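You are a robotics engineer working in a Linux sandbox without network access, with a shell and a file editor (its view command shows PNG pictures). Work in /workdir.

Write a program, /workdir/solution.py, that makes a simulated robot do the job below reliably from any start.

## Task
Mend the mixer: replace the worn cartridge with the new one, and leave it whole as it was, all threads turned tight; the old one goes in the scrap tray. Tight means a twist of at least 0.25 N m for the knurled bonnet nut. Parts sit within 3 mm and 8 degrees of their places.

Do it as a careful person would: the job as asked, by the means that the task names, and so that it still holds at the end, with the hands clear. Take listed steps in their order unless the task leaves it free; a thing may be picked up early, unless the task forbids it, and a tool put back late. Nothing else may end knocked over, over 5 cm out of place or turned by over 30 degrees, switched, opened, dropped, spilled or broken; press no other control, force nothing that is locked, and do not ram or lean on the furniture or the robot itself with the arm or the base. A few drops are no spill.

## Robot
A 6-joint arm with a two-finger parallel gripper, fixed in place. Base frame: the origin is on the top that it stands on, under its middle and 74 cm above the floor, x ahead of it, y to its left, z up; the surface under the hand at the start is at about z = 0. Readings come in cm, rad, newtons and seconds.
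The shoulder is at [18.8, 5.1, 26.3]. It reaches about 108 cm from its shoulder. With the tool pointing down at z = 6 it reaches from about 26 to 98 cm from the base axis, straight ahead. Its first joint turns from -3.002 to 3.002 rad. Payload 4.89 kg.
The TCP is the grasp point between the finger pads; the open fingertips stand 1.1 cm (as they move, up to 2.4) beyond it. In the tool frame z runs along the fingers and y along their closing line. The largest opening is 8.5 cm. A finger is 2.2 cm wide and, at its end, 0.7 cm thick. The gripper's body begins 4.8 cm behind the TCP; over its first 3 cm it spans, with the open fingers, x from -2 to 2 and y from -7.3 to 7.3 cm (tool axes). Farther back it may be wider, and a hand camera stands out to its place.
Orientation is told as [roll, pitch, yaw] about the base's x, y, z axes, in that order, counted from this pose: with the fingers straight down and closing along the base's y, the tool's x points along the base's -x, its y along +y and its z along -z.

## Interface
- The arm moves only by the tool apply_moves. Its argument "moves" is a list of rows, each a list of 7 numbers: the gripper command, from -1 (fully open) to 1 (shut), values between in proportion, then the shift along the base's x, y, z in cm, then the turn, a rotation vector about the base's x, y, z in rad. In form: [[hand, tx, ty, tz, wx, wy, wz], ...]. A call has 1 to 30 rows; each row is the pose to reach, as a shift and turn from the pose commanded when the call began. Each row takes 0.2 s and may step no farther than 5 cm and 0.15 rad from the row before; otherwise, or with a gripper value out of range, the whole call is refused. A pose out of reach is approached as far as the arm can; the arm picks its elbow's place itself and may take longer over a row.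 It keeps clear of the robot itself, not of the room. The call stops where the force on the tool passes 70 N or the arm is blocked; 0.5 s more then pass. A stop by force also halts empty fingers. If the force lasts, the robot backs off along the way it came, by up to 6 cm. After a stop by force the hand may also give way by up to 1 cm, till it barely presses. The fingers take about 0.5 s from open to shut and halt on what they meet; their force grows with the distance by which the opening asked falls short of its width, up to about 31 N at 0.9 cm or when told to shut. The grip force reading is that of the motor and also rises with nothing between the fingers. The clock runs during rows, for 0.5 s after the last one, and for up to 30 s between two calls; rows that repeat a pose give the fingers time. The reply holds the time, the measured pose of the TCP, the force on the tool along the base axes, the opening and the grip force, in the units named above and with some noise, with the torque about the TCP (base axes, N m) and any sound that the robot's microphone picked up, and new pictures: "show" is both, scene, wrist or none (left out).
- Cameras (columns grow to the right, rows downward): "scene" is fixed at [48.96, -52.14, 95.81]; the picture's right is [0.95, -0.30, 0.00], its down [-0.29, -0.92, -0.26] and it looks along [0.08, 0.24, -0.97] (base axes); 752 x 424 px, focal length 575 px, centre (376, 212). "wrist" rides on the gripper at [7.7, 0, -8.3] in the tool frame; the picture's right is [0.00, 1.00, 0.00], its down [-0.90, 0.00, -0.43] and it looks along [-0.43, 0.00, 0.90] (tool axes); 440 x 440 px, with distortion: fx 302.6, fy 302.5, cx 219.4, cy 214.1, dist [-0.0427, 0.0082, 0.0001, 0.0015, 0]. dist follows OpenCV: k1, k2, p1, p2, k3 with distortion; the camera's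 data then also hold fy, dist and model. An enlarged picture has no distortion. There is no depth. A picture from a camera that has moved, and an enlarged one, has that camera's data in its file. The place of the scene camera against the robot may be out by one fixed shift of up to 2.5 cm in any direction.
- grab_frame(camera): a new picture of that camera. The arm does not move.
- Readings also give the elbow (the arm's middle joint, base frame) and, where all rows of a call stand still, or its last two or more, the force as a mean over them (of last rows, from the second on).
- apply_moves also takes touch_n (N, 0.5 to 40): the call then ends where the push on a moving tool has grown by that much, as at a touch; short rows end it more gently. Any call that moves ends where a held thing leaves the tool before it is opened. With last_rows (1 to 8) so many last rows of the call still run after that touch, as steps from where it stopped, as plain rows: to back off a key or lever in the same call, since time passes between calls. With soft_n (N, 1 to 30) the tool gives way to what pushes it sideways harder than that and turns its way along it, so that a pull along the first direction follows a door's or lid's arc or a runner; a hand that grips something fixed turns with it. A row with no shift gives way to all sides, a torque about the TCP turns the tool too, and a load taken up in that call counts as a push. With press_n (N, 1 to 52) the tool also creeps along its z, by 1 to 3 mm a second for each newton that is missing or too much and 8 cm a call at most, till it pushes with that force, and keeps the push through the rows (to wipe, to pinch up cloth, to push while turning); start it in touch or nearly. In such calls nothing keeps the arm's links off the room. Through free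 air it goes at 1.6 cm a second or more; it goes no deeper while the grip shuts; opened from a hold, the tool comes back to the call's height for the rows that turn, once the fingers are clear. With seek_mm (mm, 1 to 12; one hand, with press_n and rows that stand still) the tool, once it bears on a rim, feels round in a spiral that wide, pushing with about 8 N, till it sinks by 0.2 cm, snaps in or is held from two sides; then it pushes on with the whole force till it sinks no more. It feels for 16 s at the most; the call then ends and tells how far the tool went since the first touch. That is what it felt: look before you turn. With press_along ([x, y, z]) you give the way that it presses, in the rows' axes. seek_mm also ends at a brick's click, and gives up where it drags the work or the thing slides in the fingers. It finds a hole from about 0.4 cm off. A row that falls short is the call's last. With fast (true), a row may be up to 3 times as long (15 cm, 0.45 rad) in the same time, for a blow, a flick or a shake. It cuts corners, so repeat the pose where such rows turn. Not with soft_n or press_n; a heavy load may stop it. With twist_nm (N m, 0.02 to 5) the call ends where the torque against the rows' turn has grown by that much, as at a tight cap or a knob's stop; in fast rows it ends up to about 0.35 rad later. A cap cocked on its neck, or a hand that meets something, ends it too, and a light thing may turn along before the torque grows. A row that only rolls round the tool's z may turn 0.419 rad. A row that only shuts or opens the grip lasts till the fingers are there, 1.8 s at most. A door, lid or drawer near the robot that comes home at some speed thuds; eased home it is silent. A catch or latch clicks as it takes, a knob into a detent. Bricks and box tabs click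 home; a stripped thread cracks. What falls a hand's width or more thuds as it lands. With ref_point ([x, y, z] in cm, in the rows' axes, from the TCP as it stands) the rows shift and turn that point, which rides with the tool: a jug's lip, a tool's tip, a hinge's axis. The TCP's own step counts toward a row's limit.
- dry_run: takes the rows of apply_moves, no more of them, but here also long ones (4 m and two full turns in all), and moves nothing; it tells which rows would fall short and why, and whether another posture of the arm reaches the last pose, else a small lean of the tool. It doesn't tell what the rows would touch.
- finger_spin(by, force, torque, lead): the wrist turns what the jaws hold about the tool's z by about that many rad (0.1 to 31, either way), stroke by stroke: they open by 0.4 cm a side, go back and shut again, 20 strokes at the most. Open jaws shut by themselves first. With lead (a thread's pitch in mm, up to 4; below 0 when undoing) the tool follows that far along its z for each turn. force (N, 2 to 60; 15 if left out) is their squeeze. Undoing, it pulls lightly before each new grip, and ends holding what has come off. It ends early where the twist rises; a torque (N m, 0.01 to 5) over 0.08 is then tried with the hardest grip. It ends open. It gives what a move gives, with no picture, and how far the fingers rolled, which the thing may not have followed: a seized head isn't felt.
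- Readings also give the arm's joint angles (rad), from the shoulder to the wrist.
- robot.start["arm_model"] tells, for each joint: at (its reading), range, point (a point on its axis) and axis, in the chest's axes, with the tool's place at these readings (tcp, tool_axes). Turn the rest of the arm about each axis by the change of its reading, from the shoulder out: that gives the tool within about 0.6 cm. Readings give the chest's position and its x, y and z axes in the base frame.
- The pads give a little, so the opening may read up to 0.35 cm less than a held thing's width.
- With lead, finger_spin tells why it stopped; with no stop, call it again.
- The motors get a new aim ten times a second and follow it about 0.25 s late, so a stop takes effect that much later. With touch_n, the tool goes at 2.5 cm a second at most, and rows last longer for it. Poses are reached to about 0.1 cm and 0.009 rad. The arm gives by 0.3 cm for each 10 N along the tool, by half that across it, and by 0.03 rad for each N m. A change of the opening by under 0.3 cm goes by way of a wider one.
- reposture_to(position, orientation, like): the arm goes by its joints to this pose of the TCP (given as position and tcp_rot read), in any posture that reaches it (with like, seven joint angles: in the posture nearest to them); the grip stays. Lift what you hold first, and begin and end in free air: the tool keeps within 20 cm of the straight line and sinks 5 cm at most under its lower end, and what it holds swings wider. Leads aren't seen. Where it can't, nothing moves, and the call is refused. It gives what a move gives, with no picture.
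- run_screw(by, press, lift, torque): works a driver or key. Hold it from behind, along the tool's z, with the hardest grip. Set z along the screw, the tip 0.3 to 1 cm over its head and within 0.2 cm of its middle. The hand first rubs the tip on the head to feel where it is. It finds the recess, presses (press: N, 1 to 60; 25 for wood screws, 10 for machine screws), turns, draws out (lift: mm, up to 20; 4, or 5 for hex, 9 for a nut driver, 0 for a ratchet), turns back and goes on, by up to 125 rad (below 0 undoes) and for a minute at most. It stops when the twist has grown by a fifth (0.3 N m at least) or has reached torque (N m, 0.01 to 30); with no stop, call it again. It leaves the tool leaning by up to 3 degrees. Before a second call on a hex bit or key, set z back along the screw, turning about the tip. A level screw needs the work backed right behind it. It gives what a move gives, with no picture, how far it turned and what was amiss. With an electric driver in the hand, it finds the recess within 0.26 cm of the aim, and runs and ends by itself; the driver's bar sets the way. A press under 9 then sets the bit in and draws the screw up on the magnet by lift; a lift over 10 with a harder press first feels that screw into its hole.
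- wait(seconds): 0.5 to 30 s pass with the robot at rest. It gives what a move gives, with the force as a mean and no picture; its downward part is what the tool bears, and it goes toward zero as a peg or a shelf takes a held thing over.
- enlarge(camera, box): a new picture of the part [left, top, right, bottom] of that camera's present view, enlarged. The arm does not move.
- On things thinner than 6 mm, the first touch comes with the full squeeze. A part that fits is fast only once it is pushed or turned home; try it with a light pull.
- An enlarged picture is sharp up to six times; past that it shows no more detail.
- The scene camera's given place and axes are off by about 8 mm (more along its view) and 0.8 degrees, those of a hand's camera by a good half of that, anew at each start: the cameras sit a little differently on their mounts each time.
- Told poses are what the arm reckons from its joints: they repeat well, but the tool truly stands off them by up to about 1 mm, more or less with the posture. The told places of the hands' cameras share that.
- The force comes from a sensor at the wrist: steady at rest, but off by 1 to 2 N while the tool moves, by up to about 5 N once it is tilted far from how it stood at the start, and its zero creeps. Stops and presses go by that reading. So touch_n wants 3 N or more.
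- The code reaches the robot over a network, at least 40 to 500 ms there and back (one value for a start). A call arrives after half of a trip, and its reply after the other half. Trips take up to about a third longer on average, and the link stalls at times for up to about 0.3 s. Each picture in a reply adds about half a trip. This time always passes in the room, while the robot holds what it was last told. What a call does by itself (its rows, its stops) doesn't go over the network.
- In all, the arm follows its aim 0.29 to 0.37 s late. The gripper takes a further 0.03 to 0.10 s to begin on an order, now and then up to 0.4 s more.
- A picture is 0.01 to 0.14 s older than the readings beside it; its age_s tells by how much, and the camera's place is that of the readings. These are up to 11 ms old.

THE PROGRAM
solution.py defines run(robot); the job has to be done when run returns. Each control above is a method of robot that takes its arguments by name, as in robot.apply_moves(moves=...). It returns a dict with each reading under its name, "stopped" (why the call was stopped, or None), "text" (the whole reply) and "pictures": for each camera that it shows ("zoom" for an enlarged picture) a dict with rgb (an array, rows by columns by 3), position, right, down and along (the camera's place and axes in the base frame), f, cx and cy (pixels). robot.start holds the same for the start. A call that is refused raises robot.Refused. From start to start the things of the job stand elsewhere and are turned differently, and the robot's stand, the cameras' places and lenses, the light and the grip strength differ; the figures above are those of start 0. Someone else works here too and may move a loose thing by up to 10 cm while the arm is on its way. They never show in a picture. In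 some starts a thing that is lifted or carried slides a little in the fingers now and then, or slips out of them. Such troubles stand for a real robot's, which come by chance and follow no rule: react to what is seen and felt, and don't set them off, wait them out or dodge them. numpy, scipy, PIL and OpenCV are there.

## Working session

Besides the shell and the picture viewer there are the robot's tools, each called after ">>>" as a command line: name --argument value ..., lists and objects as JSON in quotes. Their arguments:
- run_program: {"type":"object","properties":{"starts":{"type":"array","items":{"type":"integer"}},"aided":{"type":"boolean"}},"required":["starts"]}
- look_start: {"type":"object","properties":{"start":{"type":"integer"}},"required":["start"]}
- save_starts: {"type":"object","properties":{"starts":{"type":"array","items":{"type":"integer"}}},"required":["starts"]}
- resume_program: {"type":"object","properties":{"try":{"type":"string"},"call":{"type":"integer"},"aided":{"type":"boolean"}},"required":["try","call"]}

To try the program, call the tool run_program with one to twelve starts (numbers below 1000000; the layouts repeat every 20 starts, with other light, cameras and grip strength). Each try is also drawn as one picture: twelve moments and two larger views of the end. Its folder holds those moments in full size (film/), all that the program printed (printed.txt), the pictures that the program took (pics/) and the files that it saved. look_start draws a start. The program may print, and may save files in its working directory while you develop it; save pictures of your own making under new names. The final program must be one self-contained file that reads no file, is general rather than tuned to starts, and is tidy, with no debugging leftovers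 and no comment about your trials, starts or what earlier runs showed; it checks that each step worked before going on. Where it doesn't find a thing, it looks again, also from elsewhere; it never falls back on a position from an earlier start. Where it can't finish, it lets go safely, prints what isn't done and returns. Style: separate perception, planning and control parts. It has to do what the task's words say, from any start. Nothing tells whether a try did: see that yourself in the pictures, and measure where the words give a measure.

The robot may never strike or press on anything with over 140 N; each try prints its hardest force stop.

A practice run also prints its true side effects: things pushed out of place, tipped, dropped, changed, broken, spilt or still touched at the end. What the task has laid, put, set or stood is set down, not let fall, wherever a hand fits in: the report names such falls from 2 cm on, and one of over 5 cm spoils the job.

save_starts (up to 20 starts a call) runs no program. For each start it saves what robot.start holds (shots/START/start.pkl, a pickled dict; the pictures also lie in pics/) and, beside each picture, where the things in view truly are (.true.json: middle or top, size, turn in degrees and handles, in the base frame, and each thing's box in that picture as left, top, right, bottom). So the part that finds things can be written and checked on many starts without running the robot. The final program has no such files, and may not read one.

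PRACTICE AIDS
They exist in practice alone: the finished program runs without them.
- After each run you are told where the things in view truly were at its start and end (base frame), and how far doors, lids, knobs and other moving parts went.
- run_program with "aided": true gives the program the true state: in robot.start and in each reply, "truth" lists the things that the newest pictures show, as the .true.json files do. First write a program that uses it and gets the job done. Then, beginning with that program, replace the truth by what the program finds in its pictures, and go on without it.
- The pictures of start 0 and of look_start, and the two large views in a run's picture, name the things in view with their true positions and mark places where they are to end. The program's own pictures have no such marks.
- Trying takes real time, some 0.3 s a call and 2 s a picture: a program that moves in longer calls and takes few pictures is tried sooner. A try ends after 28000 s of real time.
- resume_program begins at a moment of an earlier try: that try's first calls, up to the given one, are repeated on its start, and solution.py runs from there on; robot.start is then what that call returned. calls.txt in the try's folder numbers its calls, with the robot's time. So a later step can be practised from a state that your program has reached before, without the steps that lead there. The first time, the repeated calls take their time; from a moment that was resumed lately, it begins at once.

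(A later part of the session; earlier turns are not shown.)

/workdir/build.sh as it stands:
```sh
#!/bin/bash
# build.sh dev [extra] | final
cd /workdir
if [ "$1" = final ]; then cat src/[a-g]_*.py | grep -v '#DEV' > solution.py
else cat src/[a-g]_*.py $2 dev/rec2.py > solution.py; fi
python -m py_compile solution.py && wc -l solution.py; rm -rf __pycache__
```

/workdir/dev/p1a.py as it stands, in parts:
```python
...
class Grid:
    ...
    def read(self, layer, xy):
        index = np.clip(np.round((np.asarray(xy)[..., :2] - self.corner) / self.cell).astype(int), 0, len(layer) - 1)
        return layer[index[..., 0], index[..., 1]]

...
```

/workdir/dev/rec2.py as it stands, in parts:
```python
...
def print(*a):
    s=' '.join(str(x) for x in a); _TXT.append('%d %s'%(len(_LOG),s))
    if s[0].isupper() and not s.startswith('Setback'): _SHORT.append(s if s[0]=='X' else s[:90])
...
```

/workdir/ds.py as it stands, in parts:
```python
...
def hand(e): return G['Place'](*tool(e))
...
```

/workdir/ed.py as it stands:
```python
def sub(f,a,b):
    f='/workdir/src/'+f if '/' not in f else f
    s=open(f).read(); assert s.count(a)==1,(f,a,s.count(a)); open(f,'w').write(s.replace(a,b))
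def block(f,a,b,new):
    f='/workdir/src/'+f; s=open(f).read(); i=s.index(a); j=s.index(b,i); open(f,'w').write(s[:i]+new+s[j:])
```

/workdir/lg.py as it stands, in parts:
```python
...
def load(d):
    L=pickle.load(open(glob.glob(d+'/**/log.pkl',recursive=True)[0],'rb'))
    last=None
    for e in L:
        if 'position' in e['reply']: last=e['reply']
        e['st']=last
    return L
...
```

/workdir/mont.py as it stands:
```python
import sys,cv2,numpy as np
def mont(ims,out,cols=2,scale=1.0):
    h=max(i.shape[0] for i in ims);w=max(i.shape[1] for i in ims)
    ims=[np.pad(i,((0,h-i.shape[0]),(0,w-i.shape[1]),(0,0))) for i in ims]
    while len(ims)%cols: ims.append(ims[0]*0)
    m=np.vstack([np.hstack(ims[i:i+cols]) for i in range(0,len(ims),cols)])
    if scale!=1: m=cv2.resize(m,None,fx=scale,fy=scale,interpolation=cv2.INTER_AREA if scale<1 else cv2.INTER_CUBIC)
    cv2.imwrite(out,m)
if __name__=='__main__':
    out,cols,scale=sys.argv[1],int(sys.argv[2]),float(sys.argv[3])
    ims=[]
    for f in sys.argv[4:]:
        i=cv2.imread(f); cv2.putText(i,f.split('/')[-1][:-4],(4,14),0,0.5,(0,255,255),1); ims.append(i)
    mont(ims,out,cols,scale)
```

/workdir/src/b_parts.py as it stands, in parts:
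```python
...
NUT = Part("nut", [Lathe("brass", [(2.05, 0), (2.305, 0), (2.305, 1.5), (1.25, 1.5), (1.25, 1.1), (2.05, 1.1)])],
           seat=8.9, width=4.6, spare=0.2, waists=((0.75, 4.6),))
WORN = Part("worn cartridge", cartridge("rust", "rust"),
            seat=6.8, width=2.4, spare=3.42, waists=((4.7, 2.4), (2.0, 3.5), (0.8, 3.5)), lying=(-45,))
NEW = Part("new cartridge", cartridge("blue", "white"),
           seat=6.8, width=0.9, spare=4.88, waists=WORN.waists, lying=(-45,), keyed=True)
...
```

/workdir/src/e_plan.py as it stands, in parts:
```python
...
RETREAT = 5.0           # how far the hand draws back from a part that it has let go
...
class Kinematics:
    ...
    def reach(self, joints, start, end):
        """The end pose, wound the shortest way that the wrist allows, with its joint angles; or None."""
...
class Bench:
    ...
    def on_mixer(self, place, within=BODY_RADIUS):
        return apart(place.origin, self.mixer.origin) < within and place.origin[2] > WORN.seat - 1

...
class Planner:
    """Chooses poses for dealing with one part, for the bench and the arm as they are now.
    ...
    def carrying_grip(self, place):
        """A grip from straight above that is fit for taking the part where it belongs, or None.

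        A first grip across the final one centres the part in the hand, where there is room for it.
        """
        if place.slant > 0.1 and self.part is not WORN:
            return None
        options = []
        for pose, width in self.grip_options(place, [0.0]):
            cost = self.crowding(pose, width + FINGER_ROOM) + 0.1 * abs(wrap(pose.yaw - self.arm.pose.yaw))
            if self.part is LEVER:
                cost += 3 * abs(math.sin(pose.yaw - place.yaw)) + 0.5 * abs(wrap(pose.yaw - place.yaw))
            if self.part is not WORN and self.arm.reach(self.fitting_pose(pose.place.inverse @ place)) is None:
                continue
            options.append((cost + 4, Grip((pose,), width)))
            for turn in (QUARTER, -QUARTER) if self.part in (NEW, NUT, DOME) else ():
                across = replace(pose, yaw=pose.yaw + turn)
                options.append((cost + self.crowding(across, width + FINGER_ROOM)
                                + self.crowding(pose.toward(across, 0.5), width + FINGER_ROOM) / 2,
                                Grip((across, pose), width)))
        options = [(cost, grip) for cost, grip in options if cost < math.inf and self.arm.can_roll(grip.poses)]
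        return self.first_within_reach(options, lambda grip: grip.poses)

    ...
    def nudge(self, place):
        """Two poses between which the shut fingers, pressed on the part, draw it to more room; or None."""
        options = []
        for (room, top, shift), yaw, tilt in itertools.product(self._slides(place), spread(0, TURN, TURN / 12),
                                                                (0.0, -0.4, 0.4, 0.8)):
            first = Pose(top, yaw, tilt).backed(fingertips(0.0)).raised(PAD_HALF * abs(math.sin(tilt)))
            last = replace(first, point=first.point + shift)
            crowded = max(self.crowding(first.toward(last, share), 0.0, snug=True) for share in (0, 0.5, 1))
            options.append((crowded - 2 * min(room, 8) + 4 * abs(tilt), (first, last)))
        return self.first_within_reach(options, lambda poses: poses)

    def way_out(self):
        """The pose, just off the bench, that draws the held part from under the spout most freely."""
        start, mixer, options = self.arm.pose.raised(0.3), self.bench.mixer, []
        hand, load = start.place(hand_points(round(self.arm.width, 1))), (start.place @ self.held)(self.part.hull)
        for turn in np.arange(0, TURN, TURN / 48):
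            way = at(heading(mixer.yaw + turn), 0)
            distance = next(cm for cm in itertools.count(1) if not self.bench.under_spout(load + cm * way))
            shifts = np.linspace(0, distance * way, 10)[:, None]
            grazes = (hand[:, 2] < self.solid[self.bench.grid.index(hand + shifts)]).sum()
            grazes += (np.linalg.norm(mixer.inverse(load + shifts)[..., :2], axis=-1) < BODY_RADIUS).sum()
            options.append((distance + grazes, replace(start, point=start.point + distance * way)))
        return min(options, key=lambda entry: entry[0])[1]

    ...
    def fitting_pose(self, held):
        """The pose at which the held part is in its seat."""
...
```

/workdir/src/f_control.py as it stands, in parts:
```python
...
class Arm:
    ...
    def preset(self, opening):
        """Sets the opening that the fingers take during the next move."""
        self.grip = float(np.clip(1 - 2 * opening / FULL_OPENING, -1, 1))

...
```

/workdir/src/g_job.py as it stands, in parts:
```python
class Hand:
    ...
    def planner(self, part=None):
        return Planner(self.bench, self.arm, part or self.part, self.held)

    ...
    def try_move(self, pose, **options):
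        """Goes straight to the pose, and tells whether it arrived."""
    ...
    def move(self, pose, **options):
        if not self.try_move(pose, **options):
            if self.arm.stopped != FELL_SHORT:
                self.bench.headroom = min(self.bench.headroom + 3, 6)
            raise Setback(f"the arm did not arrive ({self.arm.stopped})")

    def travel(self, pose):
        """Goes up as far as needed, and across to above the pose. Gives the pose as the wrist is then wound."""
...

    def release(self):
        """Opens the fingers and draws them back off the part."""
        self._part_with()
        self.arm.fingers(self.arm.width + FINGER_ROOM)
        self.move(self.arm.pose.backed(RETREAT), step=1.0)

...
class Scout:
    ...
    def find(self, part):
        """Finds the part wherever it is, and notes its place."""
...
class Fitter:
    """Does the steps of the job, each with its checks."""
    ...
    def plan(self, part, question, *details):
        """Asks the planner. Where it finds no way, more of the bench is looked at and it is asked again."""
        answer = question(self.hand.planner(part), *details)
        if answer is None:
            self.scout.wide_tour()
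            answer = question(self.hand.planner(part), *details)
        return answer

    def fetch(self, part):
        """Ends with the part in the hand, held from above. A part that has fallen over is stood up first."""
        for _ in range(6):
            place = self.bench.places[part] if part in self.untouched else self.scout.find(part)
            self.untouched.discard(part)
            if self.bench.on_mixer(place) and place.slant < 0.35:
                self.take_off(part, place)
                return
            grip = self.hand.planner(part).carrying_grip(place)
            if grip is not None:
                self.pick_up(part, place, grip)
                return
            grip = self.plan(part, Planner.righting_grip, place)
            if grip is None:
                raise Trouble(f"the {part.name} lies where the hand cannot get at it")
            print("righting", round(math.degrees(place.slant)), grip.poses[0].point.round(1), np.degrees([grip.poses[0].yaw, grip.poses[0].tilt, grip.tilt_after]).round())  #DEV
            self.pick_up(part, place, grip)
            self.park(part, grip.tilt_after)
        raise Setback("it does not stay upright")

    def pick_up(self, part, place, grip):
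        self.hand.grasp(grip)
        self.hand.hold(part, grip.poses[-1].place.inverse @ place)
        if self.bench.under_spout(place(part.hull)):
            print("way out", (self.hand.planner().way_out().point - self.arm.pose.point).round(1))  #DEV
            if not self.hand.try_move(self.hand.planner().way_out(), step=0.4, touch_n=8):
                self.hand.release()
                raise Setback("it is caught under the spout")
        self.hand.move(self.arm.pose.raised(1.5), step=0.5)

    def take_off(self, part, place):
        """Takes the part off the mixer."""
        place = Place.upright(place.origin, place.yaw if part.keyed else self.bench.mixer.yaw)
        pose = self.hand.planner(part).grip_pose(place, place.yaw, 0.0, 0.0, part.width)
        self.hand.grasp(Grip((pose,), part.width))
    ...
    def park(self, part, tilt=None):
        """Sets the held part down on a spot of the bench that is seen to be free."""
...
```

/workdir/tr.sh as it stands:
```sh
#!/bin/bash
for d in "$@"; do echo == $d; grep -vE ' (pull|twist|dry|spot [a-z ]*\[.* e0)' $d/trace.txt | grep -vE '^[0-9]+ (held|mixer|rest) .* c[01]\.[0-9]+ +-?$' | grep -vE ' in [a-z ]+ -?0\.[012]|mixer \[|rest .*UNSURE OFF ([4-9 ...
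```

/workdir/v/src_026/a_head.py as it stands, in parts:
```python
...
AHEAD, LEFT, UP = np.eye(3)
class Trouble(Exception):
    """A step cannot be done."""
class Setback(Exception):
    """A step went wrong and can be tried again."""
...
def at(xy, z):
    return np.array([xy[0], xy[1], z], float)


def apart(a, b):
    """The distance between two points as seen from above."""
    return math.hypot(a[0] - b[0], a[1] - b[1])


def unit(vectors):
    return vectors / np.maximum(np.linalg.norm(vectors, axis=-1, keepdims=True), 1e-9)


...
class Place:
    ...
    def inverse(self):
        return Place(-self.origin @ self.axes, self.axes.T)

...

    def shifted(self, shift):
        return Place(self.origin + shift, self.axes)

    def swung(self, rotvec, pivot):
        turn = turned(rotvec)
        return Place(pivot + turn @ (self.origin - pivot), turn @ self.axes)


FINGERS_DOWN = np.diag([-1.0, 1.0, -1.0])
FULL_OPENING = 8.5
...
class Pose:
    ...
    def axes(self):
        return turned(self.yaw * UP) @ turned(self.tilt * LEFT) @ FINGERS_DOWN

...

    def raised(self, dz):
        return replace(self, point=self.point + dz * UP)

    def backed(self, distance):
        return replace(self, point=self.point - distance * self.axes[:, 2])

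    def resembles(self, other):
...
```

```bash
cd /workdir && python - <<'EOF'
from ed import *
sub('g_job.py','''    def release(self):
''','''    def drag(self, first, last):
        """Presses the shut fingertips lightly on a part, and draws it along the bench."""
        self.arm.preset(0.0)
        pose = self.travel(first)
        self.try_move(pose.raised(1.0), step=0.4, touch_n=6)
        self.try_move(pose.raised(-0.6), step=0.1, touch_n=3.5)
        print("drag from", (self.arm.pose.point - first.point).round(2), round(first.tilt, 1))  #DEV
        self.try_move(self.arm.pose.shifted(last.point - first.point), step=0.3, touch_n=12)
        print("drag to", (self.arm.pose.point - last.point).round(2), self.arm.stopped)  #DEV
        self.move(self.arm.pose.backed(RETREAT), step=1.0)

    def release(self):
''')
sub('g_job.py','''            if grip is None:
                raise Trouble(f"the {part.name} lies where the hand cannot get at it")
''','''            if grip is None:
                self.coax(part, place)
                continue
''')
sub('g_job.py','''    def pick_up(self, part, place, grip):
''','''    def coax(self, part, place):
        """Draws a part that is too hemmed in for any grip out into the open."""
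        poses = self.hand.planner(part).nudge(place)
        if poses is None:
            raise Trouble(f"the {part.name} lies where the hand cannot get at it")
        self.hand.drag(*poses)
        self.bench.places[part] = place.shifted(poses[1].point - poses[0].point)

    def pick_up(self, part, place, grip):
''')
sub('a_head.py','''    def raised(self, dz):
        return replace(self, point=self.point + dz * UP)

    def backed(self, distance):
        return replace(self, point=self.point - distance * self.axes[:, 2])
''','''    def shifted(self, shift):
        return replace(self, point=self.point + shift)

    def raised(self, dz):
        return self.shifted(dz * UP)

    def backed(self, distance):
        return self.shifted(-distance * self.axes[:, 2])
''')
sub('e_plan.py','''last = replace(first, point=first.point + shift)''','''last = first.shifted(shift)''')
sub('e_plan.py','''replace(start, point=start.point + distance * way)''','''start.shifted(distance * way)''')
EOF
cat > dev/drag.py <<'EOF'


def _drag_test(self,part,n=1,tilt=0.0):
    for k in range(n):
        place=self.scout.find(part); P=self.hand.planner(part); w=P.nudge(place)
        if w is None: print('no nudge',part.name); continue
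        self.coax(part,place); want=self.bench.places[part](part.middle); after=self.scout.find(part)
        print('DRAG',part.name,'slant',round(place.slant,2),'->',round(after.slant,2),'wanted',(want-place(part.middle)).round(1),'got',(after(part.middle)-place(part.middle)).round(1))
_bring0=Fitter.bring
def _bring(self,part,deliver):
    _bring0(self,part,deliver); _drag_test(self,part)
    if part is NUT: _drag_test(self,NEW,4)
Fitter.bring=_bring
STEPS=STEPS[:3]
EOF
./build.sh dev dev/drag.py
```

```text
2069 solution.py
```

>>> run_program --starts '[5,7]' --aided true

```text
start 5: the program ran to its end; ended at 624 s after 353 calls; force stops 0; side effects: none; picture: runs/044_start5/film.png
truly, at the start (base frame, cm): new cartridge middle [59.0, -19.5, 3.3], turned 88.0 degrees; chrome dome middle [47.9, -10.0, 10.0], turned 10.0 degrees; mixer lever middle [48.5, -13.2, 12.8], turned 10.0 degrees; scrap tray top [69.5, -24.5, 0.4], turned -45.0 degrees; scrap tray middle [69.5, -24.5, 1.3], turned -45.0 degrees
truly, at the end (base frame, cm): new cartridge middle [57.7, -21.7, 3.3], turned 84.0 degrees; knurled bonnet nut middle [47.8, -30.2, 0.8], turned 92.0 degrees; chrome dome middle [40.4, -22.5, 1.2], turned 40.0 degrees; mixer lever middle [47.5, 4.5, 1.2], turned -20.0 degrees; worn cartridge middle [48.0, -10.2, 10.1], turned 10.0 degrees; scrap tray top [69.5, -24.5, 0.4], turned -45.0 degrees; scrap tray middle [69.5, -24.5, 1.3], turned -45.0 degrees; mixer leaflet middle [79.3, -3.9, 13.3], turned -60.0 degrees
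DRAG lever slant 0.0 -> 0.0 wanted [5.9 1.2 0. ] got [0.1 0.  0. ] DRAG dome slant 0.0 -> 0.0 wanted [-3.3  5.   0. ] got [-0.1  0.1  0. ] DRAG nut slant 0.0 -> 0.0 wanted [-1.7 -2.5  0. ] got [-0.1 -0.1  0. ] DRAG new cartridge slant 0.0 -> 0.0 wanted [1.2 5.9 0. ] got [-0.3 -0.5  0. ] DRAG new cartridge slant 0.0 -> 0.0 wanted [1.2 5.9 0. ] got [-0.3 -0.5  0. ] DRAG new cartridge slant 0.0 -> 0.0 wanted [1.2 5.9 0. ] got [-0.3 -0.5  0. ] DRAG new cartridge slant 0.0 -> 0.0 wanted [1.2 5.9 0. ] got [-0.3 -0.5  0. ] The mixer is mended. cpu 192

start 7: the program ran to its end; ended at 630 s after 346 calls; force stops 0; side effects: none; picture: runs/044_start7/film.png
truly, at the start (base frame, cm): new cartridge middle [63.5, -15.8, 3.3], turned -74.0 degrees; chrome dome middle [55.0, -24.2, 10.0], turned 10.0 degrees; mixer lever middle [55.6, -27.4, 12.8], turned 10.0 degrees; scrap tray top [69.1, -30.8, 0.4], turned 4.0 degrees; fill valve leaflet middle [44.3, 25.9, 13.3], turned -45.0 degrees; black float middle [33.1, 14.0, 2.2], turned -45.0 degrees
truly, at the end (base frame, cm): new cartridge middle [63.1, -17.2, 3.3], turned -76.0 degrees; knurled bonnet nut middle [62.3, -42.8, 0.8], turned 83.0 degrees; chrome dome middle [48.0, -36.7, 1.2], turned 70.0 degrees; mixer lever middle [39.0, -28.2, 1.3], turned 10.0 degrees; worn cartridge middle [55.0, -24.3, 10.1], turned 10.0 degrees; scrap tray top [69.1, -30.8, 0.4], turned 4.0 degrees; mixer leaflet middle [80.3, -7.6, 13.3], turned -41.0 degrees; scrap tray middle [69.1, -30.8, 1.3], turned 4.0 degrees
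DRAG lever slant 0.0 -> 0.0 wanted [-1.2  5.9  0. ] got [0.1 0.  0. ] DRAG dome slant 0.0 -> 0.0 wanted [-3.3 -5.   0. ] got [0.1 0.  0. ] DRAG nut slant 0.0 -> 0.0 wanted [-5.  -3.3  0. ] got [-0.2 -0.1  0. ] DRAG new cartridge slant 0.0 -> 0.0 wanted [2.9 0.6 0. ] got [-0.1  0.1 -0. ] DRAG new cartridge slant 0.0 -> 0.0 wanted [2.9 0.6 0. ] got [-0.5 -0.1  0. ] DRAG new cartridge slant 0.0 -> 0.0 wanted [-3.3  5.   0. ] got [ 0.1 -0.9  0. ] DRAG new cartridge slant 0.0 -> 0.0 wanted [-3.3  5.   0. ] got [ 0.1 -0.5  0. ] The mixer is mended. cpu 160
```

```bash
cd /workdir && grep -hi "drag" runs/044_start*/trace.txt | cut -c1-170 | head -30; python - <<'EOF'
from lg import *
L=load('runs/044_start5')
import re
ln=[l for l in open('runs/044_start5/trace.txt') if 'drag from' in l]
for l in ln[:4]:
    i=int(l.split()[0])
    for e in L[i-3:i+2]:
        print(e['name'],e['st']['position'],e['st']['force'],e['st']['width'],e['st']['stopped'])
    print()
EOF
```

```text
57 drag from [ 0.    0.   -0.04] 0.0
58 drag to [ 0.    0.   -0.04] 
80 DRAG lever slant 0.0 -> 0.0 wanted [5.9 1.2 0. ] got [0.1 0.  0. ]
113 drag from [0. 0. 0.] 0.0
114 drag to [0. 0. 0.] 
135 DRAG dome slant 0.0 -> 0.0 wanted [-3.3  5.   0. ] got [-0.1  0.1  0. ]
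202 drag from [ 0.    0.   -0.02] 0.0
203 drag to [ 0.    0.   -0.02] 
210 DRAG nut slant 0.0 -> 0.0 wanted [-1.7 -2.5  0. ] got [-0.1 -0.1  0. ]
225 drag from [ 0.    0.   -0.04] 0.0
226 drag to [ 0.    0.   -0.04] 
247 DRAG new cartridge slant 0.0 -> 0.0 wanted [1.2 5.9 0. ] got [-0.3 -0.5  0. ]
260 drag from [ 0.    0.   -0.05] 0.0
261 drag to [ 0.    0.   -0.05] 
282 DRAG new cartridge slant 0.0 -> 0.0 wanted [1.2 5.9 0. ] got [-0.3 -0.5  0. ]
295 drag from [ 0.    0.   -0.04] 0.0
296 drag to [ 0.    0.   -0.04] 
317 DRAG new cartridge slant 0.0 -> 0.0 wanted [1.2 5.9 0. ] got [-0.3 -0.5  0. ]
330 drag from [ 0.    0.   -0.05] 0.0
331 drag to [ 0.    0.   -0.05] 
352 DRAG new cartridge slant 0.0 -> 0.0 wanted [1.2 5.9 0. ] got [-0.3 -0.5  0. ]
60 drag from [ 0.    0.   -0.05] 0.0
61 drag to [ 0.    0.   -0.05] 
82 DRAG lever slant 0.0 -> 0.0 wanted [-1.2  5.9  0. ] got [0.1 0.  0. ]
111 drag from [ 0.    0.   -0.05] 0.0
112 drag to [ 0.    0.   -0.05] 
133 DRAG dome slant 0.0 -> 0.0 wanted [-3.3 -5.   0. ] got [0.1 0.  0. ]
200 drag from [ 0.    0.   -0.06] 0.0
201 drag to [ 0.    0.   -0.06] 
222 DRAG nut slant 0.0 -> 0.0 wanted [-5.  -3.3  0. ] got [-0.2 -0.1  0. ]
apply_moves [48.54, 7.49, 5.15] [-0.2, -0.4, 0.2] 0.0 None
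apply_moves [48.52, 7.5, 5.91] [0.7, -0.4, 0.4] 0.0 None
apply_moves [48.52, 7.49, 4.87] [-0.1, -0.3, 1.0] 0.0 stopped in row 13: the force on the tool changed by as much as was asked; the commanded pose now lies on the row's line, as far along as the tool got
apply_moves [54.33, 8.65, 4.82] [0.0, 0.0, 0.1] 0.0 None
apply_moves [54.36, 8.65, 9.89] [0.5, -0.2, 0.2] 0.0 None

apply_moves [39.98, -21.85, 5.07] [0.1, 0.0, 0.5] 0.0 None
apply_moves [40.0, -21.85, 5.88] [-0.5, -0.7, -0.2] 0.0 None
apply_moves [40.0, -21.85, 4.84] [0.0, -0.5, 0.8] 0.0 stopped in row 13: the force on the tool changed by as much as was asked; the commanded pose now lies on the row's line, as far along as the tool got
apply_moves [36.61, -16.82, 4.84] [-0.4, -0.4, 0.3] 0.0 None
apply_moves [36.61, -16.79, 9.87] [-0.2, -0.5, 0.1] 0.0 None

apply_moves [47.38, -30.72, 7.7] [0.1, -0.7, -0.3] 0.0 None
apply_moves [47.39, -30.7, 4.88] [0.1, -0.4, 0.0] 0.0 None
apply_moves [47.39, -30.73, 3.87] [0.2, -0.5, -0.1] 0.0 stopped in row 12: the force on the tool changed by as much as was asked; the commanded pose now lies on the row's line, as far along as the tool got
apply_moves [45.73, -33.18, 3.88] [-0.2, -0.4, -0.5] 0.0 None
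apply_moves [45.69, -33.18, 8.86] [0.3, -0.2, -1.1] 0.0 None

apply_moves [58.86, -19.43, 8.92] [0.0, -0.5, -0.4] 0.0 None
apply_moves [58.82, -19.41, 9.88] [-0.1, -1.1, -0.7] 0.0 None
apply_moves [58.87, -19.43, 8.88] [-0.3, -1.3, 0.4] 0.0 stopped in row 14: the force on the tool changed by as much as was asked; the commanded pose now lies on the row's line, as far along as the tool got
apply_moves [60.01, -13.55, 8.87] [0.3, -0.5, -0.7] 0.0 None
apply_moves [60.0, -13.53, 13.9] [0.1, -0.7, -0.7] 0.0 None
```

```bash
cd /workdir && python - <<'EOF'
from ed import *
sub('g_job.py','''        self.try_move(self.arm.pose.shifted(last.point - first.point), step=0.3, touch_n=12)
''','''        self.try_move(self.arm.pose.raised(-0.12))
        self.try_move(self.arm.pose.shifted(last.point - first.point), step=0.25, touch_n=15,
                      press_n=5, press_along=[0, 0, -1])
''')
s=open('dev/drag.py').read()
s=s.replace("want=self.bench.places[part](part.middle); after","want=self.bench.places[part](part.middle); self.bench.places[part]=place.shifted((want-place(part.middle))/2); after")
open('dev/drag.py','w').write(s)
EOF
./build.sh dev dev/drag.py
```

```text
2071 solution.py
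```

>>> run_program --starts '[5,7]' --aided true

```text
start 5: the program ran to its end; ended at 458 s after 284 calls; force stops 0; side effects: none; picture: runs/045_start5/film.png
truly, at the start (base frame, cm): new cartridge middle [59.0, -19.5, 3.3], turned 88.0 degrees; chrome dome middle [47.9, -10.0, 10.0], turned 10.0 degrees; mixer lever middle [48.5, -13.2, 12.8], turned 10.0 degrees; scrap tray top [69.5, -24.5, 0.4], turned -45.0 degrees; scrap tray middle [69.5, -24.5, 1.3], turned -45.0 degrees
truly, at the end (base frame, cm): new cartridge middle [63.8, -4.7, 1.6], turned 167.0 degrees; knurled bonnet nut middle [38.8, -30.2, 0.8], turned 62.0 degrees; chrome dome middle [37.5, -18.1, 1.2], turned 40.0 degrees; mixer lever middle [50.3, 5.1, 1.3], turned -20.0 degrees; worn cartridge middle [48.0, -10.2, 10.1], turned 10.0 degrees; mixer leaflet middle [79.3, -3.9, 13.3], turned -60.0 degrees; scrap tray middle [69.5, -24.5, 1.3], turned -45.0 degrees
DRAG lever slant 0.0 -> 0.0 wanted [5.9 1.2 0. ] got [ 2.7  0.6 -0. ] DRAG dome slant 0.0 -> 0.0 wanted [-3.3  5.   0. ] got [-3.1  4.5  0. ] DRAG nut slant 0.0 -> 0.0 wanted [-5.  -3.3  0. ] got [-4.7 -3.2  0. ] DRAG new cartridge slant 0.0 -> 1.59 wanted [1.2 5.9 0. ] got [ 1.5  4.4 -1.6] DRAG new cartridge slant 1.6 -> 1.59 wanted [1.2 5.9 0. ] got [1.5 5.8 0. ] DRAG new cartridge slant 1.58 -> 1.6 wanted [-0.6  2.9  0. ] got [-0.6  2.9 -0. ] DRAG new cartridge slant 1.59 -> 1.59 wanted [2.5 1.7 0. ] got [ 2.4  1.6 -0. ] The mixer is mended. cpu 69

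start 7: the program ran to its end; ended at 495 s after 287 calls; force stops 0; side effects: none; picture: runs/045_start7/film.png
truly, at the start (base frame, cm): new cartridge middle [63.5, -15.8, 3.3], turned -74.0 degrees; chrome dome middle [55.0, -24.2, 10.0], turned 10.0 degrees; mixer lever middle [55.6, -27.4, 12.8], turned 10.0 degrees; scrap tray top [69.1, -30.8, 0.4], turned 4.0 degrees; fill valve leaflet middle [44.3, 25.9, 13.3], turned -45.0 degrees; black float middle [33.1, 14.0, 2.2], turned -45.0 degrees
truly, at the end (base frame, cm): new cartridge middle [61.3, -13.4, 1.7], turned -152.0 degrees; knurled bonnet nut middle [47.1, -46.1, 0.8], turned 84.0 degrees; chrome dome middle [46.0, -34.5, 1.2], turned 40.0 degrees; mixer lever middle [37.7, -22.4, 1.3], turned 9.0 degrees; worn cartridge middle [55.0, -24.3, 10.1], turned 10.0 degrees; scrap tray top [69.1, -30.8, 0.4], turned 4.0 degrees; mixer leaflet middle [80.3, -7.6, 13.3], turned -41.0 degrees; scrap tray middle [69.1, -30.8, 1.3], turned 4.0 degrees
DRAG lever slant 0.0 -> 0.0 wanted [-1.2  5.9  0. ] got [-1.2  5.8  0. ] DRAG dome slant 0.0 -> 0.0 wanted [-1.7  2.5  0. ] got [-1.7  2.3  0. ] DRAG nut slant 0.0 -> 0.0 wanted [-5.  -3.3  0. ] got [-4.9 -3.4  0. ] DRAG new cartridge slant 0.0 -> 0.0 wanted [2.9 0.6 0. ] got [-0.4 -0.1  0. ] DRAG new cartridge slant 0.0 -> 0.0 wanted [-3.3  5.   0. ] got [ 0.3 -0.9 -0. ] DRAG new cartridge slant 0.0 -> 0.0 wanted [-3.3  5.   0. ] got [ 0.1 -0.3 -0. ] DRAG new cartridge slant 0.0 -> 1.59 wanted [-3.3  5.   0. ] got [-2.1  3.6 -1.6] The mixer is mended. cpu 81
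```

```bash
cd /workdir && python - <<'EOF'
from ed import *
sub('e_plan.py','''            if self.part is not WORN and self.arm.reach(self.fitting_pose(pose.place.inverse @ place)) is None:
                continue
''','''            if not (width < self.part.height if self.part is WORN
                    else self.arm.reach(self.fitting_pose(pose.place.inverse @ place))):
                continue
''')
block('g_job.py','    def fetch(self, part):','    def pick_up(','''    def fetch(self, part):
        """Ends with the part in the hand, held from above. A part that has fallen over is stood up first."""
        for _ in range(8):
            place = self.bench.places[part] if part in self.untouched else self.scout.find(part)
            self.untouched.discard(part)
            if self.bench.on_mixer(place) and place.slant < 0.35:
                self.take_off(part, place)
                return
            misses = sum(apart(pose.point, place(part.middle)) < part.radius for pose in self.bench.missed)
            if misses > 1 and self.coax(part, place):
                continue
            grip = self.hand.planner(part).carrying_grip(place)
            if grip is not None:
                self.pick_up(part, place, grip)
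                return
            grip = self.plan(part, Planner.righting_grip, place)
            if grip is not None:
                print("righting", round(math.degrees(place.slant)), grip.poses[0].point.round(1), np.degrees([grip.poses[0].yaw, grip.poses[0].tilt, grip.tilt_after]).round(), round(grip.width, 1))  #DEV
                self.pick_up(part, place, grip)
                self.park(part, grip.tilt_after)
            elif not self.coax(part, place):
                raise Trouble(f"the {part.name} lies where the hand cannot get at it")
        raise Setback("it does not stay upright")

    def coax(self, part, place):
        """Draws a part that is hemmed in toward the open. Tells whether there was a way to."""
        poses = self.hand.planner(part).nudge(place)
        if poses is not None:
            self.hand.drag(*poses)
            self.bench.places[part] = place.shifted(0.7 * (poses[1].point - poses[0].point))
            self.bench.missed.clear()
        return poses is not None

''')
EOF
cat > dev/drag.py <<'EOF'


import zlib as _zlib
def _into_corner(self,part,rng):
    b=self.bench; place=self.scout.find(part); side=math.copysign(1,b.mixer.inverse(place.origin)[1])
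    goals=[b.mixer((8,side*8,0)),b.mixer((rng.uniform(4.2,6.5),side*rng.uniform(2.0,3.3),0))]
    for k in range(10):
        P=self.hand.planner(part); body=place(part.solids[0].skin.mean(0)); hull=place(part.hull)
        if apart(goals[0],body)<(2 if len(goals)>1 else .7):
            goals.pop(0)
            if not goals: break
        shift=at((goals[0]-body)[:2],0); shift*=min(1,9/np.linalg.norm(shift))
        def slides(_):
            for f in (1,.85,.7):
              for ahead in (0,.8,1.6):
                spot=body-ahead*unit(shift); top=hull[np.linalg.norm((hull-spot)[:,:2],axis=1)<.8,2]
                if len(top): yield 8*f-.3*ahead,at(spot,top.max()),shift*f
        P._slides=slides; w=P.nudge(place)
        if w is None: break
        self.hand.drag(*w); b.places[part]=place.shifted(.85*(w[1].point-w[0].point)); place=self.scout.find(part)
    q=b.mixer.inverse@place
    print('CORNER',part.name,q(part.solids[0].skin.mean(0)).round(1),'slant',round(q.slant,1),'yaw',round(q.yaw,1))
_bring0=Fitter.bring
def _bring(self,part,deliver):
    rng=np.random.default_rng(_zlib.crc32(self.bench.mixer.origin.tobytes()+part.name.encode()))
    if deliver is Fitter.fit: _into_corner(self,part,rng)
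    _bring0(self,part,deliver)
Fitter.bring=_bring
EOF
./build.sh dev dev/drag.py
```

```text
2090 solution.py
```

>>> run_program --starts '[0,1,2,3,4,6]' --aided true

```text
start 0: the program ran to its end; ended at 5967 s after 3357 calls; force stops 0; side effects: none; picture: runs/046_start0/film.png
truly, at the start (base frame, cm): new cartridge middle [48.0, -21.9, 3.3], turned -80.0 degrees; chrome dome middle [55.0, -31.3, 10.0], turned 10.0 degrees; mixer lever middle [55.6, -34.5, 12.8], turned 10.0 degrees; scrap tray top [75.0, -40.5, 0.4], turned 24.0 degrees
truly, at the end (base frame, cm): new cartridge middle [55.0, -31.4, 10.0], turned 10.0 degrees; chrome dome middle [55.0, -31.3, 10.0], turned 4.0 degrees; mixer lever middle [53.1, -41.2, 1.3], turned 9.0 degrees; worn cartridge middle [75.3, -40.8, 3.7], turned 17.0 degrees; scrap tray top [75.3, -40.8, 0.4], turned 21.0 degrees
CORNER new cartridge [-6.8 -6.   2.1] slant 1.6 yaw 1.7 CORNER nut [6.5 3.7 0.9] slant 0.0 yaw -1.3 CORNER dome [ 7.2 -6.2  1.3] slant 0.0 yaw 0.5 CORNER lever [ 6.1 -3.1  1.2] slant 0.0 yaw 0.0 Stopped, since too many setbacks with the lever. Not done: fit the lever. cpu 1304

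start 1: the program ran to its end; ended at 2677 s after 1315 calls; force stops 1, the hardest at 70 N; side effects: none; picture: runs/046_start1/film.png
truly, at the start (base frame, cm): new cartridge middle [23.0, -72.1, 3.3], turned 137.0 degrees; chrome dome middle [26.8, -51.0, 10.0], turned -35.0 degrees; mixer lever middle [24.9, -53.7, 12.8], turned -35.0 degrees; scrap tray top [31.8, -76.5, 0.4], turned -90.0 degrees; fill valve leaflet middle [54.7, -8.0, 13.3], turned -90.0 degrees; mixer leaflet middle [53.5, -60.5, 13.3], turned -104.0 degrees; black float middle [38.3, -8.5, 2.2], turned -90.0 degrees
truly, at the end (base frame, cm): chrome dome middle [26.8, -51.0, 10.0], turned -53.0 degrees; mixer lever middle [24.9, -53.7, 12.8], turned -35.0 degrees; worn cartridge middle [31.8, -76.5, 3.7], turned -5.0 degrees; scrap tray top [31.8, -76.5, 0.4], turned -90.0 degrees; mixer leaflet middle [53.5, -60.5, 13.3], turned -104.0 degrees; scrap tray middle [31.8, -76.5, 1.3], turned -90.0 degrees
CORNER new cartridge [5.9 4.6 1.8] slant 1.6 yaw -1.8 CORNER nut [ 6.5 -3.8  0.9] slant 0.0 yaw -2.2 CORNER dome [-6.8  4.6  1.3] slant 0.0 yaw 0.0 CORNER lever [ 6.1 -3.1  1.2] slant 0.0 yaw -0.1 The mixer is mended. cpu 345

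start 2: the program ran to its end; ended at 1953 s after 1123 calls; force stops 0; side effects: none; picture: runs/046_start2/film.png
truly, at the start (base frame, cm): new cartridge middle [53.1, -23.6, 3.3], turned -84.0 degrees; chrome dome middle [44.4, -13.6, 10.0], turned 10.0 degrees; mixer lever middle [45.0, -16.8, 12.8], turned 10.0 degrees; scrap tray top [67.8, -23.3, 0.4], turned 139.0 degrees
truly, at the end (base frame, cm): chrome dome middle [44.4, -13.6, 10.0], turned 3.0 degrees; mixer lever middle [44.9, -16.8, 12.8], turned 9.0 degrees; worn cartridge middle [68.0, -23.3, 3.7], turned 9.0 degrees; scrap tray top [67.8, -23.3, 0.4], turned 139.0 degrees; mixer leaflet middle [66.0, 4.9, 13.3], turned -39.0 degrees; scrap tray middle [67.8, -23.3, 1.3], turned 139.0 degrees
CORNER new cartridge [ 7.  11.8  1.6] slant 0.0 yaw -1.9 CORNER nut [6.5 3.8 0.9] slant 0.0 yaw 3.1 CORNER dome [ 6.5 -4.2  1.7] slant 0.0 yaw -0.0 CORNER lever [ 6.1 -3.3  1.2] slant 0.0 yaw 0.3 The mixer is mended. cpu 197

start 3: the program ran to its end; ended at 758 s after 365 calls; force stops 0; side effects: none; picture: runs/046_start3/film.png
truly, at the start (base frame, cm): new cartridge middle [10.0, -31.3, 3.3], turned -26.0 degrees; chrome dome middle [26.8, -36.0, 10.0], turned -35.0 degrees; mixer lever middle [24.9, -38.7, 12.8], turned -35.0 degrees; scrap tray top [38.4, -39.4, 0.4], turned 81.0 degrees; scrap tray middle [38.4, -39.4, 1.3], turned 81.0 degrees
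truly, at the end (base frame, cm): new cartridge middle [22.2, -43.4, 1.8], turned -108.0 degrees; knurled bonnet nut middle [11.8, -48.5, 0.8], turned 46.0 degrees; chrome dome middle [36.3, -25.6, 1.2], turned -35.0 degrees; mixer lever middle [28.3, -53.0, 1.3], turned -35.0 degrees; worn cartridge middle [38.3, -39.5, 3.7], turned 85.0 degrees; scrap tray top [38.4, -39.4, 0.4], turned 81.0 degrees; scrap tray middle [38.4, -39.4, 1.3], turned 81.0 degrees; mixer leaflet middle [57.0, -50.6, 13.3], turned -89.0 degrees
CORNER new cartridge [ 5.8 -1.7  1.8] slant 1.6 yaw 0.3 Stopped, since too many setbacks with the new cartridge. Not done: fit the new cartridge;  cpu 95

start 4: the program ran to its end; ended at 1069 s after 466 calls; force stops 0; side effects: none; picture: runs/046_start4/film.png
truly, at the start (base frame, cm): new cartridge middle [54.8, -22.8, 3.3], turned -162.0 degrees; chrome dome middle [44.4, -27.7, 10.0], turned 10.0 degrees; mixer lever middle [45.0, -30.9, 12.8], turned 10.0 degrees; scrap tray top [59.8, -36.9, 0.4], turned 153.0 degrees
truly, at the end (base frame, cm): new cartridge middle [46.0, -36.5, 1.6], turned 9.0 degrees; knurled bonnet nut middle [43.4, -13.7, 0.8], turned 102.0 degrees; chrome dome middle [37.3, -40.3, 1.2], turned 70.0 degrees; mixer lever middle [28.3, -33.2, 1.3], turned 10.0 degrees; worn cartridge middle [60.5, -37.4, 3.7], turned 11.0 degrees; scrap tray top [60.3, -37.3, 0.4], turned 154.0 degrees; scrap tray middle [60.3, -37.3, 1.3], turned 154.0 degrees; mixer leaflet middle [67.6, -9.6, 13.3], turned -49.0 degrees
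CORNER new cartridge [5.9 1.4 1.8] slant 1.6 yaw -1.6 Stopped, since too many setbacks with the new cartridge. Not done: fit the new cartridge;  cpu 221

start 6: the program ran to its end; ended at 5040 s after 2737 calls; force stops 0; side effects: none; picture: runs/046_start6/film.png
truly, at the start (base frame, cm): new cartridge middle [57.8, -32.7, 3.3], turned -174.0 degrees; chrome dome middle [47.9, -24.2, 10.0], turned 10.0 degrees; mixer lever middle [48.5, -27.4, 12.8], turned 10.0 degrees; scrap tray top [69.5, -38.7, 0.4], turned -45.0 degrees
truly, at the end (base frame, cm): new cartridge middle [48.0, -24.3, 10.0], turned 10.0 degrees; chrome dome middle [47.9, -24.2, 10.0], turned -10.0 degrees; mixer lever middle [46.8, -33.9, 1.3], turned 7.0 degrees; worn cartridge middle [69.5, -38.7, 3.7], turned 10.0 degrees; scrap tray top [69.5, -38.7, 0.4], turned -45.0 degrees
CORNER new cartridge [9.1 9.  1.6] slant 0.0 yaw 3.0 CORNER nut [16.4 -9.7  0.9] slant 0.0 yaw 2.9 CORNER dome [ 7.2 -3.7  1.3] slant 0.0 yaw -0.5 CORNER lever [ 6.1 -2.7  1.2] slant 0.0 yaw -0.0 Stopped, since too many setbacks with the lever. Not done: fit the lever. cpu 1136
```

```bash
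cd /workdir; for s in 3 4; do ./tr.sh runs/046_start$s | sed -n '/CORNER/,$p' | head -40; done; for s in 0 6 1; do echo == $s; ./tr.sh runs/046_start$s | sed -n '/CORNER lever/,$p' | head -24; done; grep -n "70 N\|force" runs/046_start1/trace.txt | grep -v "changed by" | head
```

```text
254 CORNER new cartridge [ 5.8 -1.7 1.8] slant 1.6 yaw 0.3
262 rest new c [ 20.6 -39.2 1.73] yaw 70.8 sl 90.1 e0.75 c0.96 OFF 0.4 true [23.6, -40.4, 1.9] tilt 90
263 righting 90 [ 23.6 -40.4 2.9] [251. 10. 20.] 6.5
270 way out [-4.6 -8.9 0.3]
273 new cartridge: it is caught under the spout.
281 righting 91 [ 22.1 -43.3 2.9] [250. 0. 20.] 6.5
287 way out [-2.8 -5.3 0.3]
290 new cartridge: it is caught under the spout.
297 righting 91 [ 22.1 -43.3 2.7] [70. 0. 10.] 6.5
304 way out [-2.8 -5.3 0.3]
307 new cartridge: it is caught under the spout.
315 righting 92 [ 22.1 -43.3 2.7] [71. 0. 30.] 6.5
323 way out [-2.8 -5.3 0.3]
326 new cartridge: it is caught under the spout.
334 righting 92 [ 22.2 -43.3 2.7] [72. 0. 30.] 6.5
342 way out [-2.8 -5.3 0.3]
345 new cartridge: it is caught under the spout.
353 righting 92 [ 22.2 -43.3 2.7] [72. 0. 30.] 6.5
361 way out [-3.5 -4.9 0.3]
364 new cartridge: it is caught under the spout.
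364 Stopped, since too many setbacks with the new cartridge. Not done: fit the new cartridge; tighten the bonnet nut; fit the dome
362 CORNER new cartridge [5.9 1.4 1.8] slant 1.6 yaw -1.6
369 righting 91 [ 46.8 -33.9 3.2] [ 95. -10. 70.] 3.5
373 way out [ -0.9 -10. 0.3]
376 new cartridge: it is caught under the spout.
385 righting 89 [ 46. -34.3 3.5] [ 94. -20. 60.] 3.5
393 way out [ 0.4 -9. 0.3]
396 new cartridge: it is caught under the spout.
404 righting 91 [ 46. -34.4 3.5] [ 95. -20. 70.] 3.5
412 way out [ 0.4 -9. 0.3]
415 new cartridge: it is caught under the spout.
423 righting 92 [ 46.2 -38.2 2.5] [-86. 60. -30.] 2.4
428 way out [ 1.6 -8.9 0.3]
431 new cartridge: it is caught under the spout.
439 righting 92 [ 46. -34.6 3.4] [ 95. -20. 70.] 3.5
446 way out [ 0.4 -9. 0.3]
449 new cartridge: it is caught under the spout.
456 rest new c [ 45.79 -33.23 1.81] yaw 9.2 sl 91.8 e0.64 c0.94 OFF 0.1 true [46.0, -36.5, 1.6] tilt 96
457 righting 92 [ 46. -35.7 3.4] [ 95. -20. 70.] 3.5
462 way out [ 0.3 -8. 0.3]
465 new cartridge: it is caught under the spout.
465 Stopped, since too many setbacks with the new cartridge. Not done: fit the new cartridge; tighten the bonnet nut; fit the dome
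== 0
1456 CORNER lever [ 6.1 -3.1 1.2] slant 0.0 yaw 0.0
1492 drag from [0. 0. 0.09] -0.4
1494 drag to [ 0.2 0.11 -2.42] it fell short
1531 drag from [ 0. 0. -0.1] -0.4
1533 drag to [-0.05 -0.02 -2.4 ] it fell short
1570 drag from [ 0. 0. -0.05] -0.4
1572 drag to [ 0.02 0.02 -2.42] it fell short
1609 drag from [ 0. 0. -0.05] -0.4
1611 drag to [ 0.04 -0.04 -2.41] it fell short
1648 drag from [ 0. 0. -0.08] -0.4
1650 drag to [ 0. 0.02 -2.41] it fell short
1687 drag from [ 0. 0. -0.08] -0.4
1689 drag to [ 0.04 0.02 -2.38] it fell short
1726 drag from [ 0. 0. -0.07] -0.4
1728 drag to [-0.01 -0.06 -2.42] it fell short
1765 drag from [ 0. 0. -0.09] -0.4
1767 drag to [-0.02 0.08 -2.43] it fell short
1768 lever: it does not stay upright.
1804 drag from [ 0. 0. -0.08] -0.4
1806 drag to [ 0.02 -0.02 -2.43] it fell short
1843 drag from [ 0. 0. -0.07] -0.4
1845 drag to [-0. 0.02 -2.41] it fell short
1882 drag from [ 0. 0. -0.05] -0.4
1884 drag to [-0.05 -0.01 -2.43] it fell short
== 6
884 CORNER lever [ 6.1 -2.7 1.2] slant 0.0 yaw -0.0
919 drag from [ 0. 0. -0.08] -0.4
921 drag to [ 0.05 0.11 -2.51] it fell short
928 rest lever [ 46.5 -30.37 -0.11] yaw -81.7 sl 5.4 e0.61 c0.96 OFF 0.5 true [46.8, -33.9, 1.3] tilt 0
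957 drag from [ 0. 0. -0.3] -0.4
959 drag to [ 0.15 0.07 -2.75] it fell short
995 drag from [ 0. 0. -0.21] -0.4
997 drag to [-0.13 -0.04 -2.53] it fell short
1033 drag from [ 0. 0. -0.11] -0.4
1035 drag to [ 0.13 -0.01 -2.56] it fell short
1042 rest lever [ 46.48 -30.38 -0.12] yaw -81.6 sl 5.4 e0.59 c0.96 OFF 0.5 true [46.8, -33.9, 1.3] tilt 0
1071 drag from [ 0. 0. -0.38] -0.4
1073 drag to [-0.09 0.06 -2.76] it fell short
1109 drag from [ 0. 0. -0.16] -0.4
1111 drag to [-0.04 -0.01 -2.49] it fell short
1147 drag from [ 0. 0. -0.11] -0.4
1149 drag to [ 0.02 -0.01 -2.53] it fell short
1156 rest lever [ 46.48 -30.38 -0.14] yaw -81.7 sl 5.1 e0.60 c0.96 OFF 0.4 true [46.8, -33.9, 1.2] tilt 0
1185 drag from [ 0. 0. -0.33] -0.4
1187 drag to [-0.03 0.07 -2.63] it fell short
1188 lever: it does not stay upright.
1223 drag from [ 0. 0. -0.11] -0.4
1225 drag to [ 0.11 -0.08 -2.54] it fell short
1261 drag from [ 0. 0. -0.16] -0.4
== 1
1115 CORNER lever [ 6.1 -3.1 1.2] slant 0.0 yaw -0.1
1152 drag from [0. 0. 0.] 0.4
1154 drag to [ 4.02 -2.61 0.07] stopped in row 7: the force on the tool passed its limit at 70 N (the readings are from after the 
1194 drag from [ 0. 0. -0.02] -0.4
1196 drag to [-0.01 -0.02 -0.91] 
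1197 lever: the arm did not arrive (it fell short).
1237 drag from [0. 0. 0.] -0.4
1239 drag to [ 0.02 -0.06 -0.77] 
1240 lever: the arm did not arrive (it fell short).
1282 drag from [ 0. 0. -0.02] 0.0
1284 drag to [-0.03 -0.05 -0.02] 
1314 The mixer is mended.
190:1154 drag to [ 4.02 -2.61  0.07] stopped in row 7: the force on the tool passed its limit at 70 N (the readings are from after the stop); the commanded pose is now the measured one
```

```bash
cd /workdir && python - <<'EOF'
from lg import *
L=load('runs/046_start1')
for e in L[1149:1156]:
    print(e['name'],e['st']['position'],e['st']['tcp_rot'],e['st']['force'],e['st']['moment'],e['st']['stopped'], [ (t['name'][:8],t.get('centre')) for t in (e.get('truth') or []) if 'lever' in t['name']])
print(L[0]['state']['M'],L[0]['state']['psi'])
EOF
grep -n "SPOUT" src/*.py | cut -c1-150; grep -n "grip_pose\|waists" src/*.py | cut -c1-170
```

```text
apply_moves [19.89, -53.99, 16.08] [0.0, 0.4, 2.875] [1.1, -1.8, 2.0] [0.24, 0.21, 0.09] None []
apply_moves [19.86, -54.01, 6.05] [0.002, 0.398, 2.876] [1.0, -1.7, 2.3] [0.23, 0.22, 0.1] None []
apply_moves [19.86, -54.01, 5.15] [0.002, 0.398, 2.876] [1.0, -2.3, 3.0] [0.27, 0.19, 0.11] stopped in row 13: the force on the tool changed by as much as was asked; the commanded pose now lies on the row's line, as far along as the tool got []
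apply_moves [19.86, -54.01, 5.14] [0.002, 0.4, 2.876] [1.1, -1.1, 5.8] [0.24, 0.21, 0.07] None []
apply_moves [18.88, -53.26, 5.22] [0.002, 0.398, 2.876] [0.7, -1.5, 2.3] [0.21, 0.17, 0.08] stopped in row 7: the force on the tool passed its limit at 70 N (the readings are from after the stop); the commanded pose is now the measured one []
apply_moves [17.01, -52.8, 9.85] [0.002, 0.4, 2.876] [1.1, -1.5, 1.7] [0.21, 0.19, 0.07] None []
dry_run [17.01, -52.8, 9.85] [0.002, 0.4, 2.876] [1.1, -1.5, 1.7] [0.21, 0.19, 0.07] None []
[ 26.80721512 -50.99021844   0.        ] -2.180165197846619
src/b_parts.py:156:SPOUT_REACH, SPOUT_HALF, SPOUT_TOP = 13.0, 1.1, 7.1
src/b_parts.py:157:SPOUT_AXIS = ((2.0, 0, 4.0), (10.0, 0, 5.7), (11.5, 0, 3.0))
src/c_percept.py:64:        ball = (SPOUT_HALF + 0.1) * unit(np.array(list(itertools.product(range(-2, 3), repeat=3))))
src/c_percept.py:65:        for ends in itertools.pairwise(SPOUT_AXIS):
src/e_plan.py:107:            SPOUT_TOP * ((along > 0) & (along < SPOUT_REACH) & (np.abs(across) < SPOUT_HALF)),
src/e_plan.py:131:        return ((along > 0) & (along < SPOUT_REACH) & (np.abs(across) < SPOUT_HALF + 0.2) & (z < SPOUT_TOP - 2)).any()
src/e_plan.py:136:        spout = spatial.cKDTree(np.vstack([np.linspace(*ends, 16) for ends in itertools.pairwise(SPOUT_AXIS)]))
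src/e_plan.py:137:        heights = np.where(self.fixed == np.float32(SPOUT_TOP), 0, self.known(without=part))
src/e_plan.py:138:        return (spout.query(local)[0] < SPOUT_HALF) | (points[..., 2] + 0.7 < heights[self.grid.index(points)])
src/b_parts.py:90:    waists: tuple           # the heights, with its widths there, at which it can be held when it has fallen over
src/b_parts.py:142:             seat=11.5, width=3.8, spare=0.25, waists=((0.3, 3.8),), lying=(-8, 188), keyed=True)
src/b_parts.py:145:            seat=8.8, width=5.1, spare=0.25, waists=((0.7, 5.1),))
src/b_parts.py:147:           seat=8.9, width=4.6, spare=0.2, waists=((0.75, 4.6),))
src/b_parts.py:149:            seat=6.8, width=2.4, spare=3.42, waists=((4.7, 2.4), (2.0, 3.5), (0.8, 3.5)), lying=(-45,))
src/b_parts.py:151:           seat=6.8, width=0.9, spare=4.88, waists=WORN.waists, lying=(-45,), keyed=True)
src/e_plan.py:262:    def grip_pose(self, place, yaw, tilt, height, width):
src/e_plan.py:276:            ways = [*itertools.product(yaws, part.waists), *itertools.product(yaws + QUARTER, [end_faces])]
src/e_plan.py:279:            ways = itertools.product(yaws, [(part.spare + 0.8, part.width)] if place.slant < 0.5 else part.waists)
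src/e_plan.py:281:            pose, boxes = self.grip_pose(place, yaw, tilt, height, width), hand_boxes(width + 0.3)
src/g_job.py:366:        pose = self.hand.planner(part).grip_pose(place, place.yaw, 0.0, 0.0, part.width)
```

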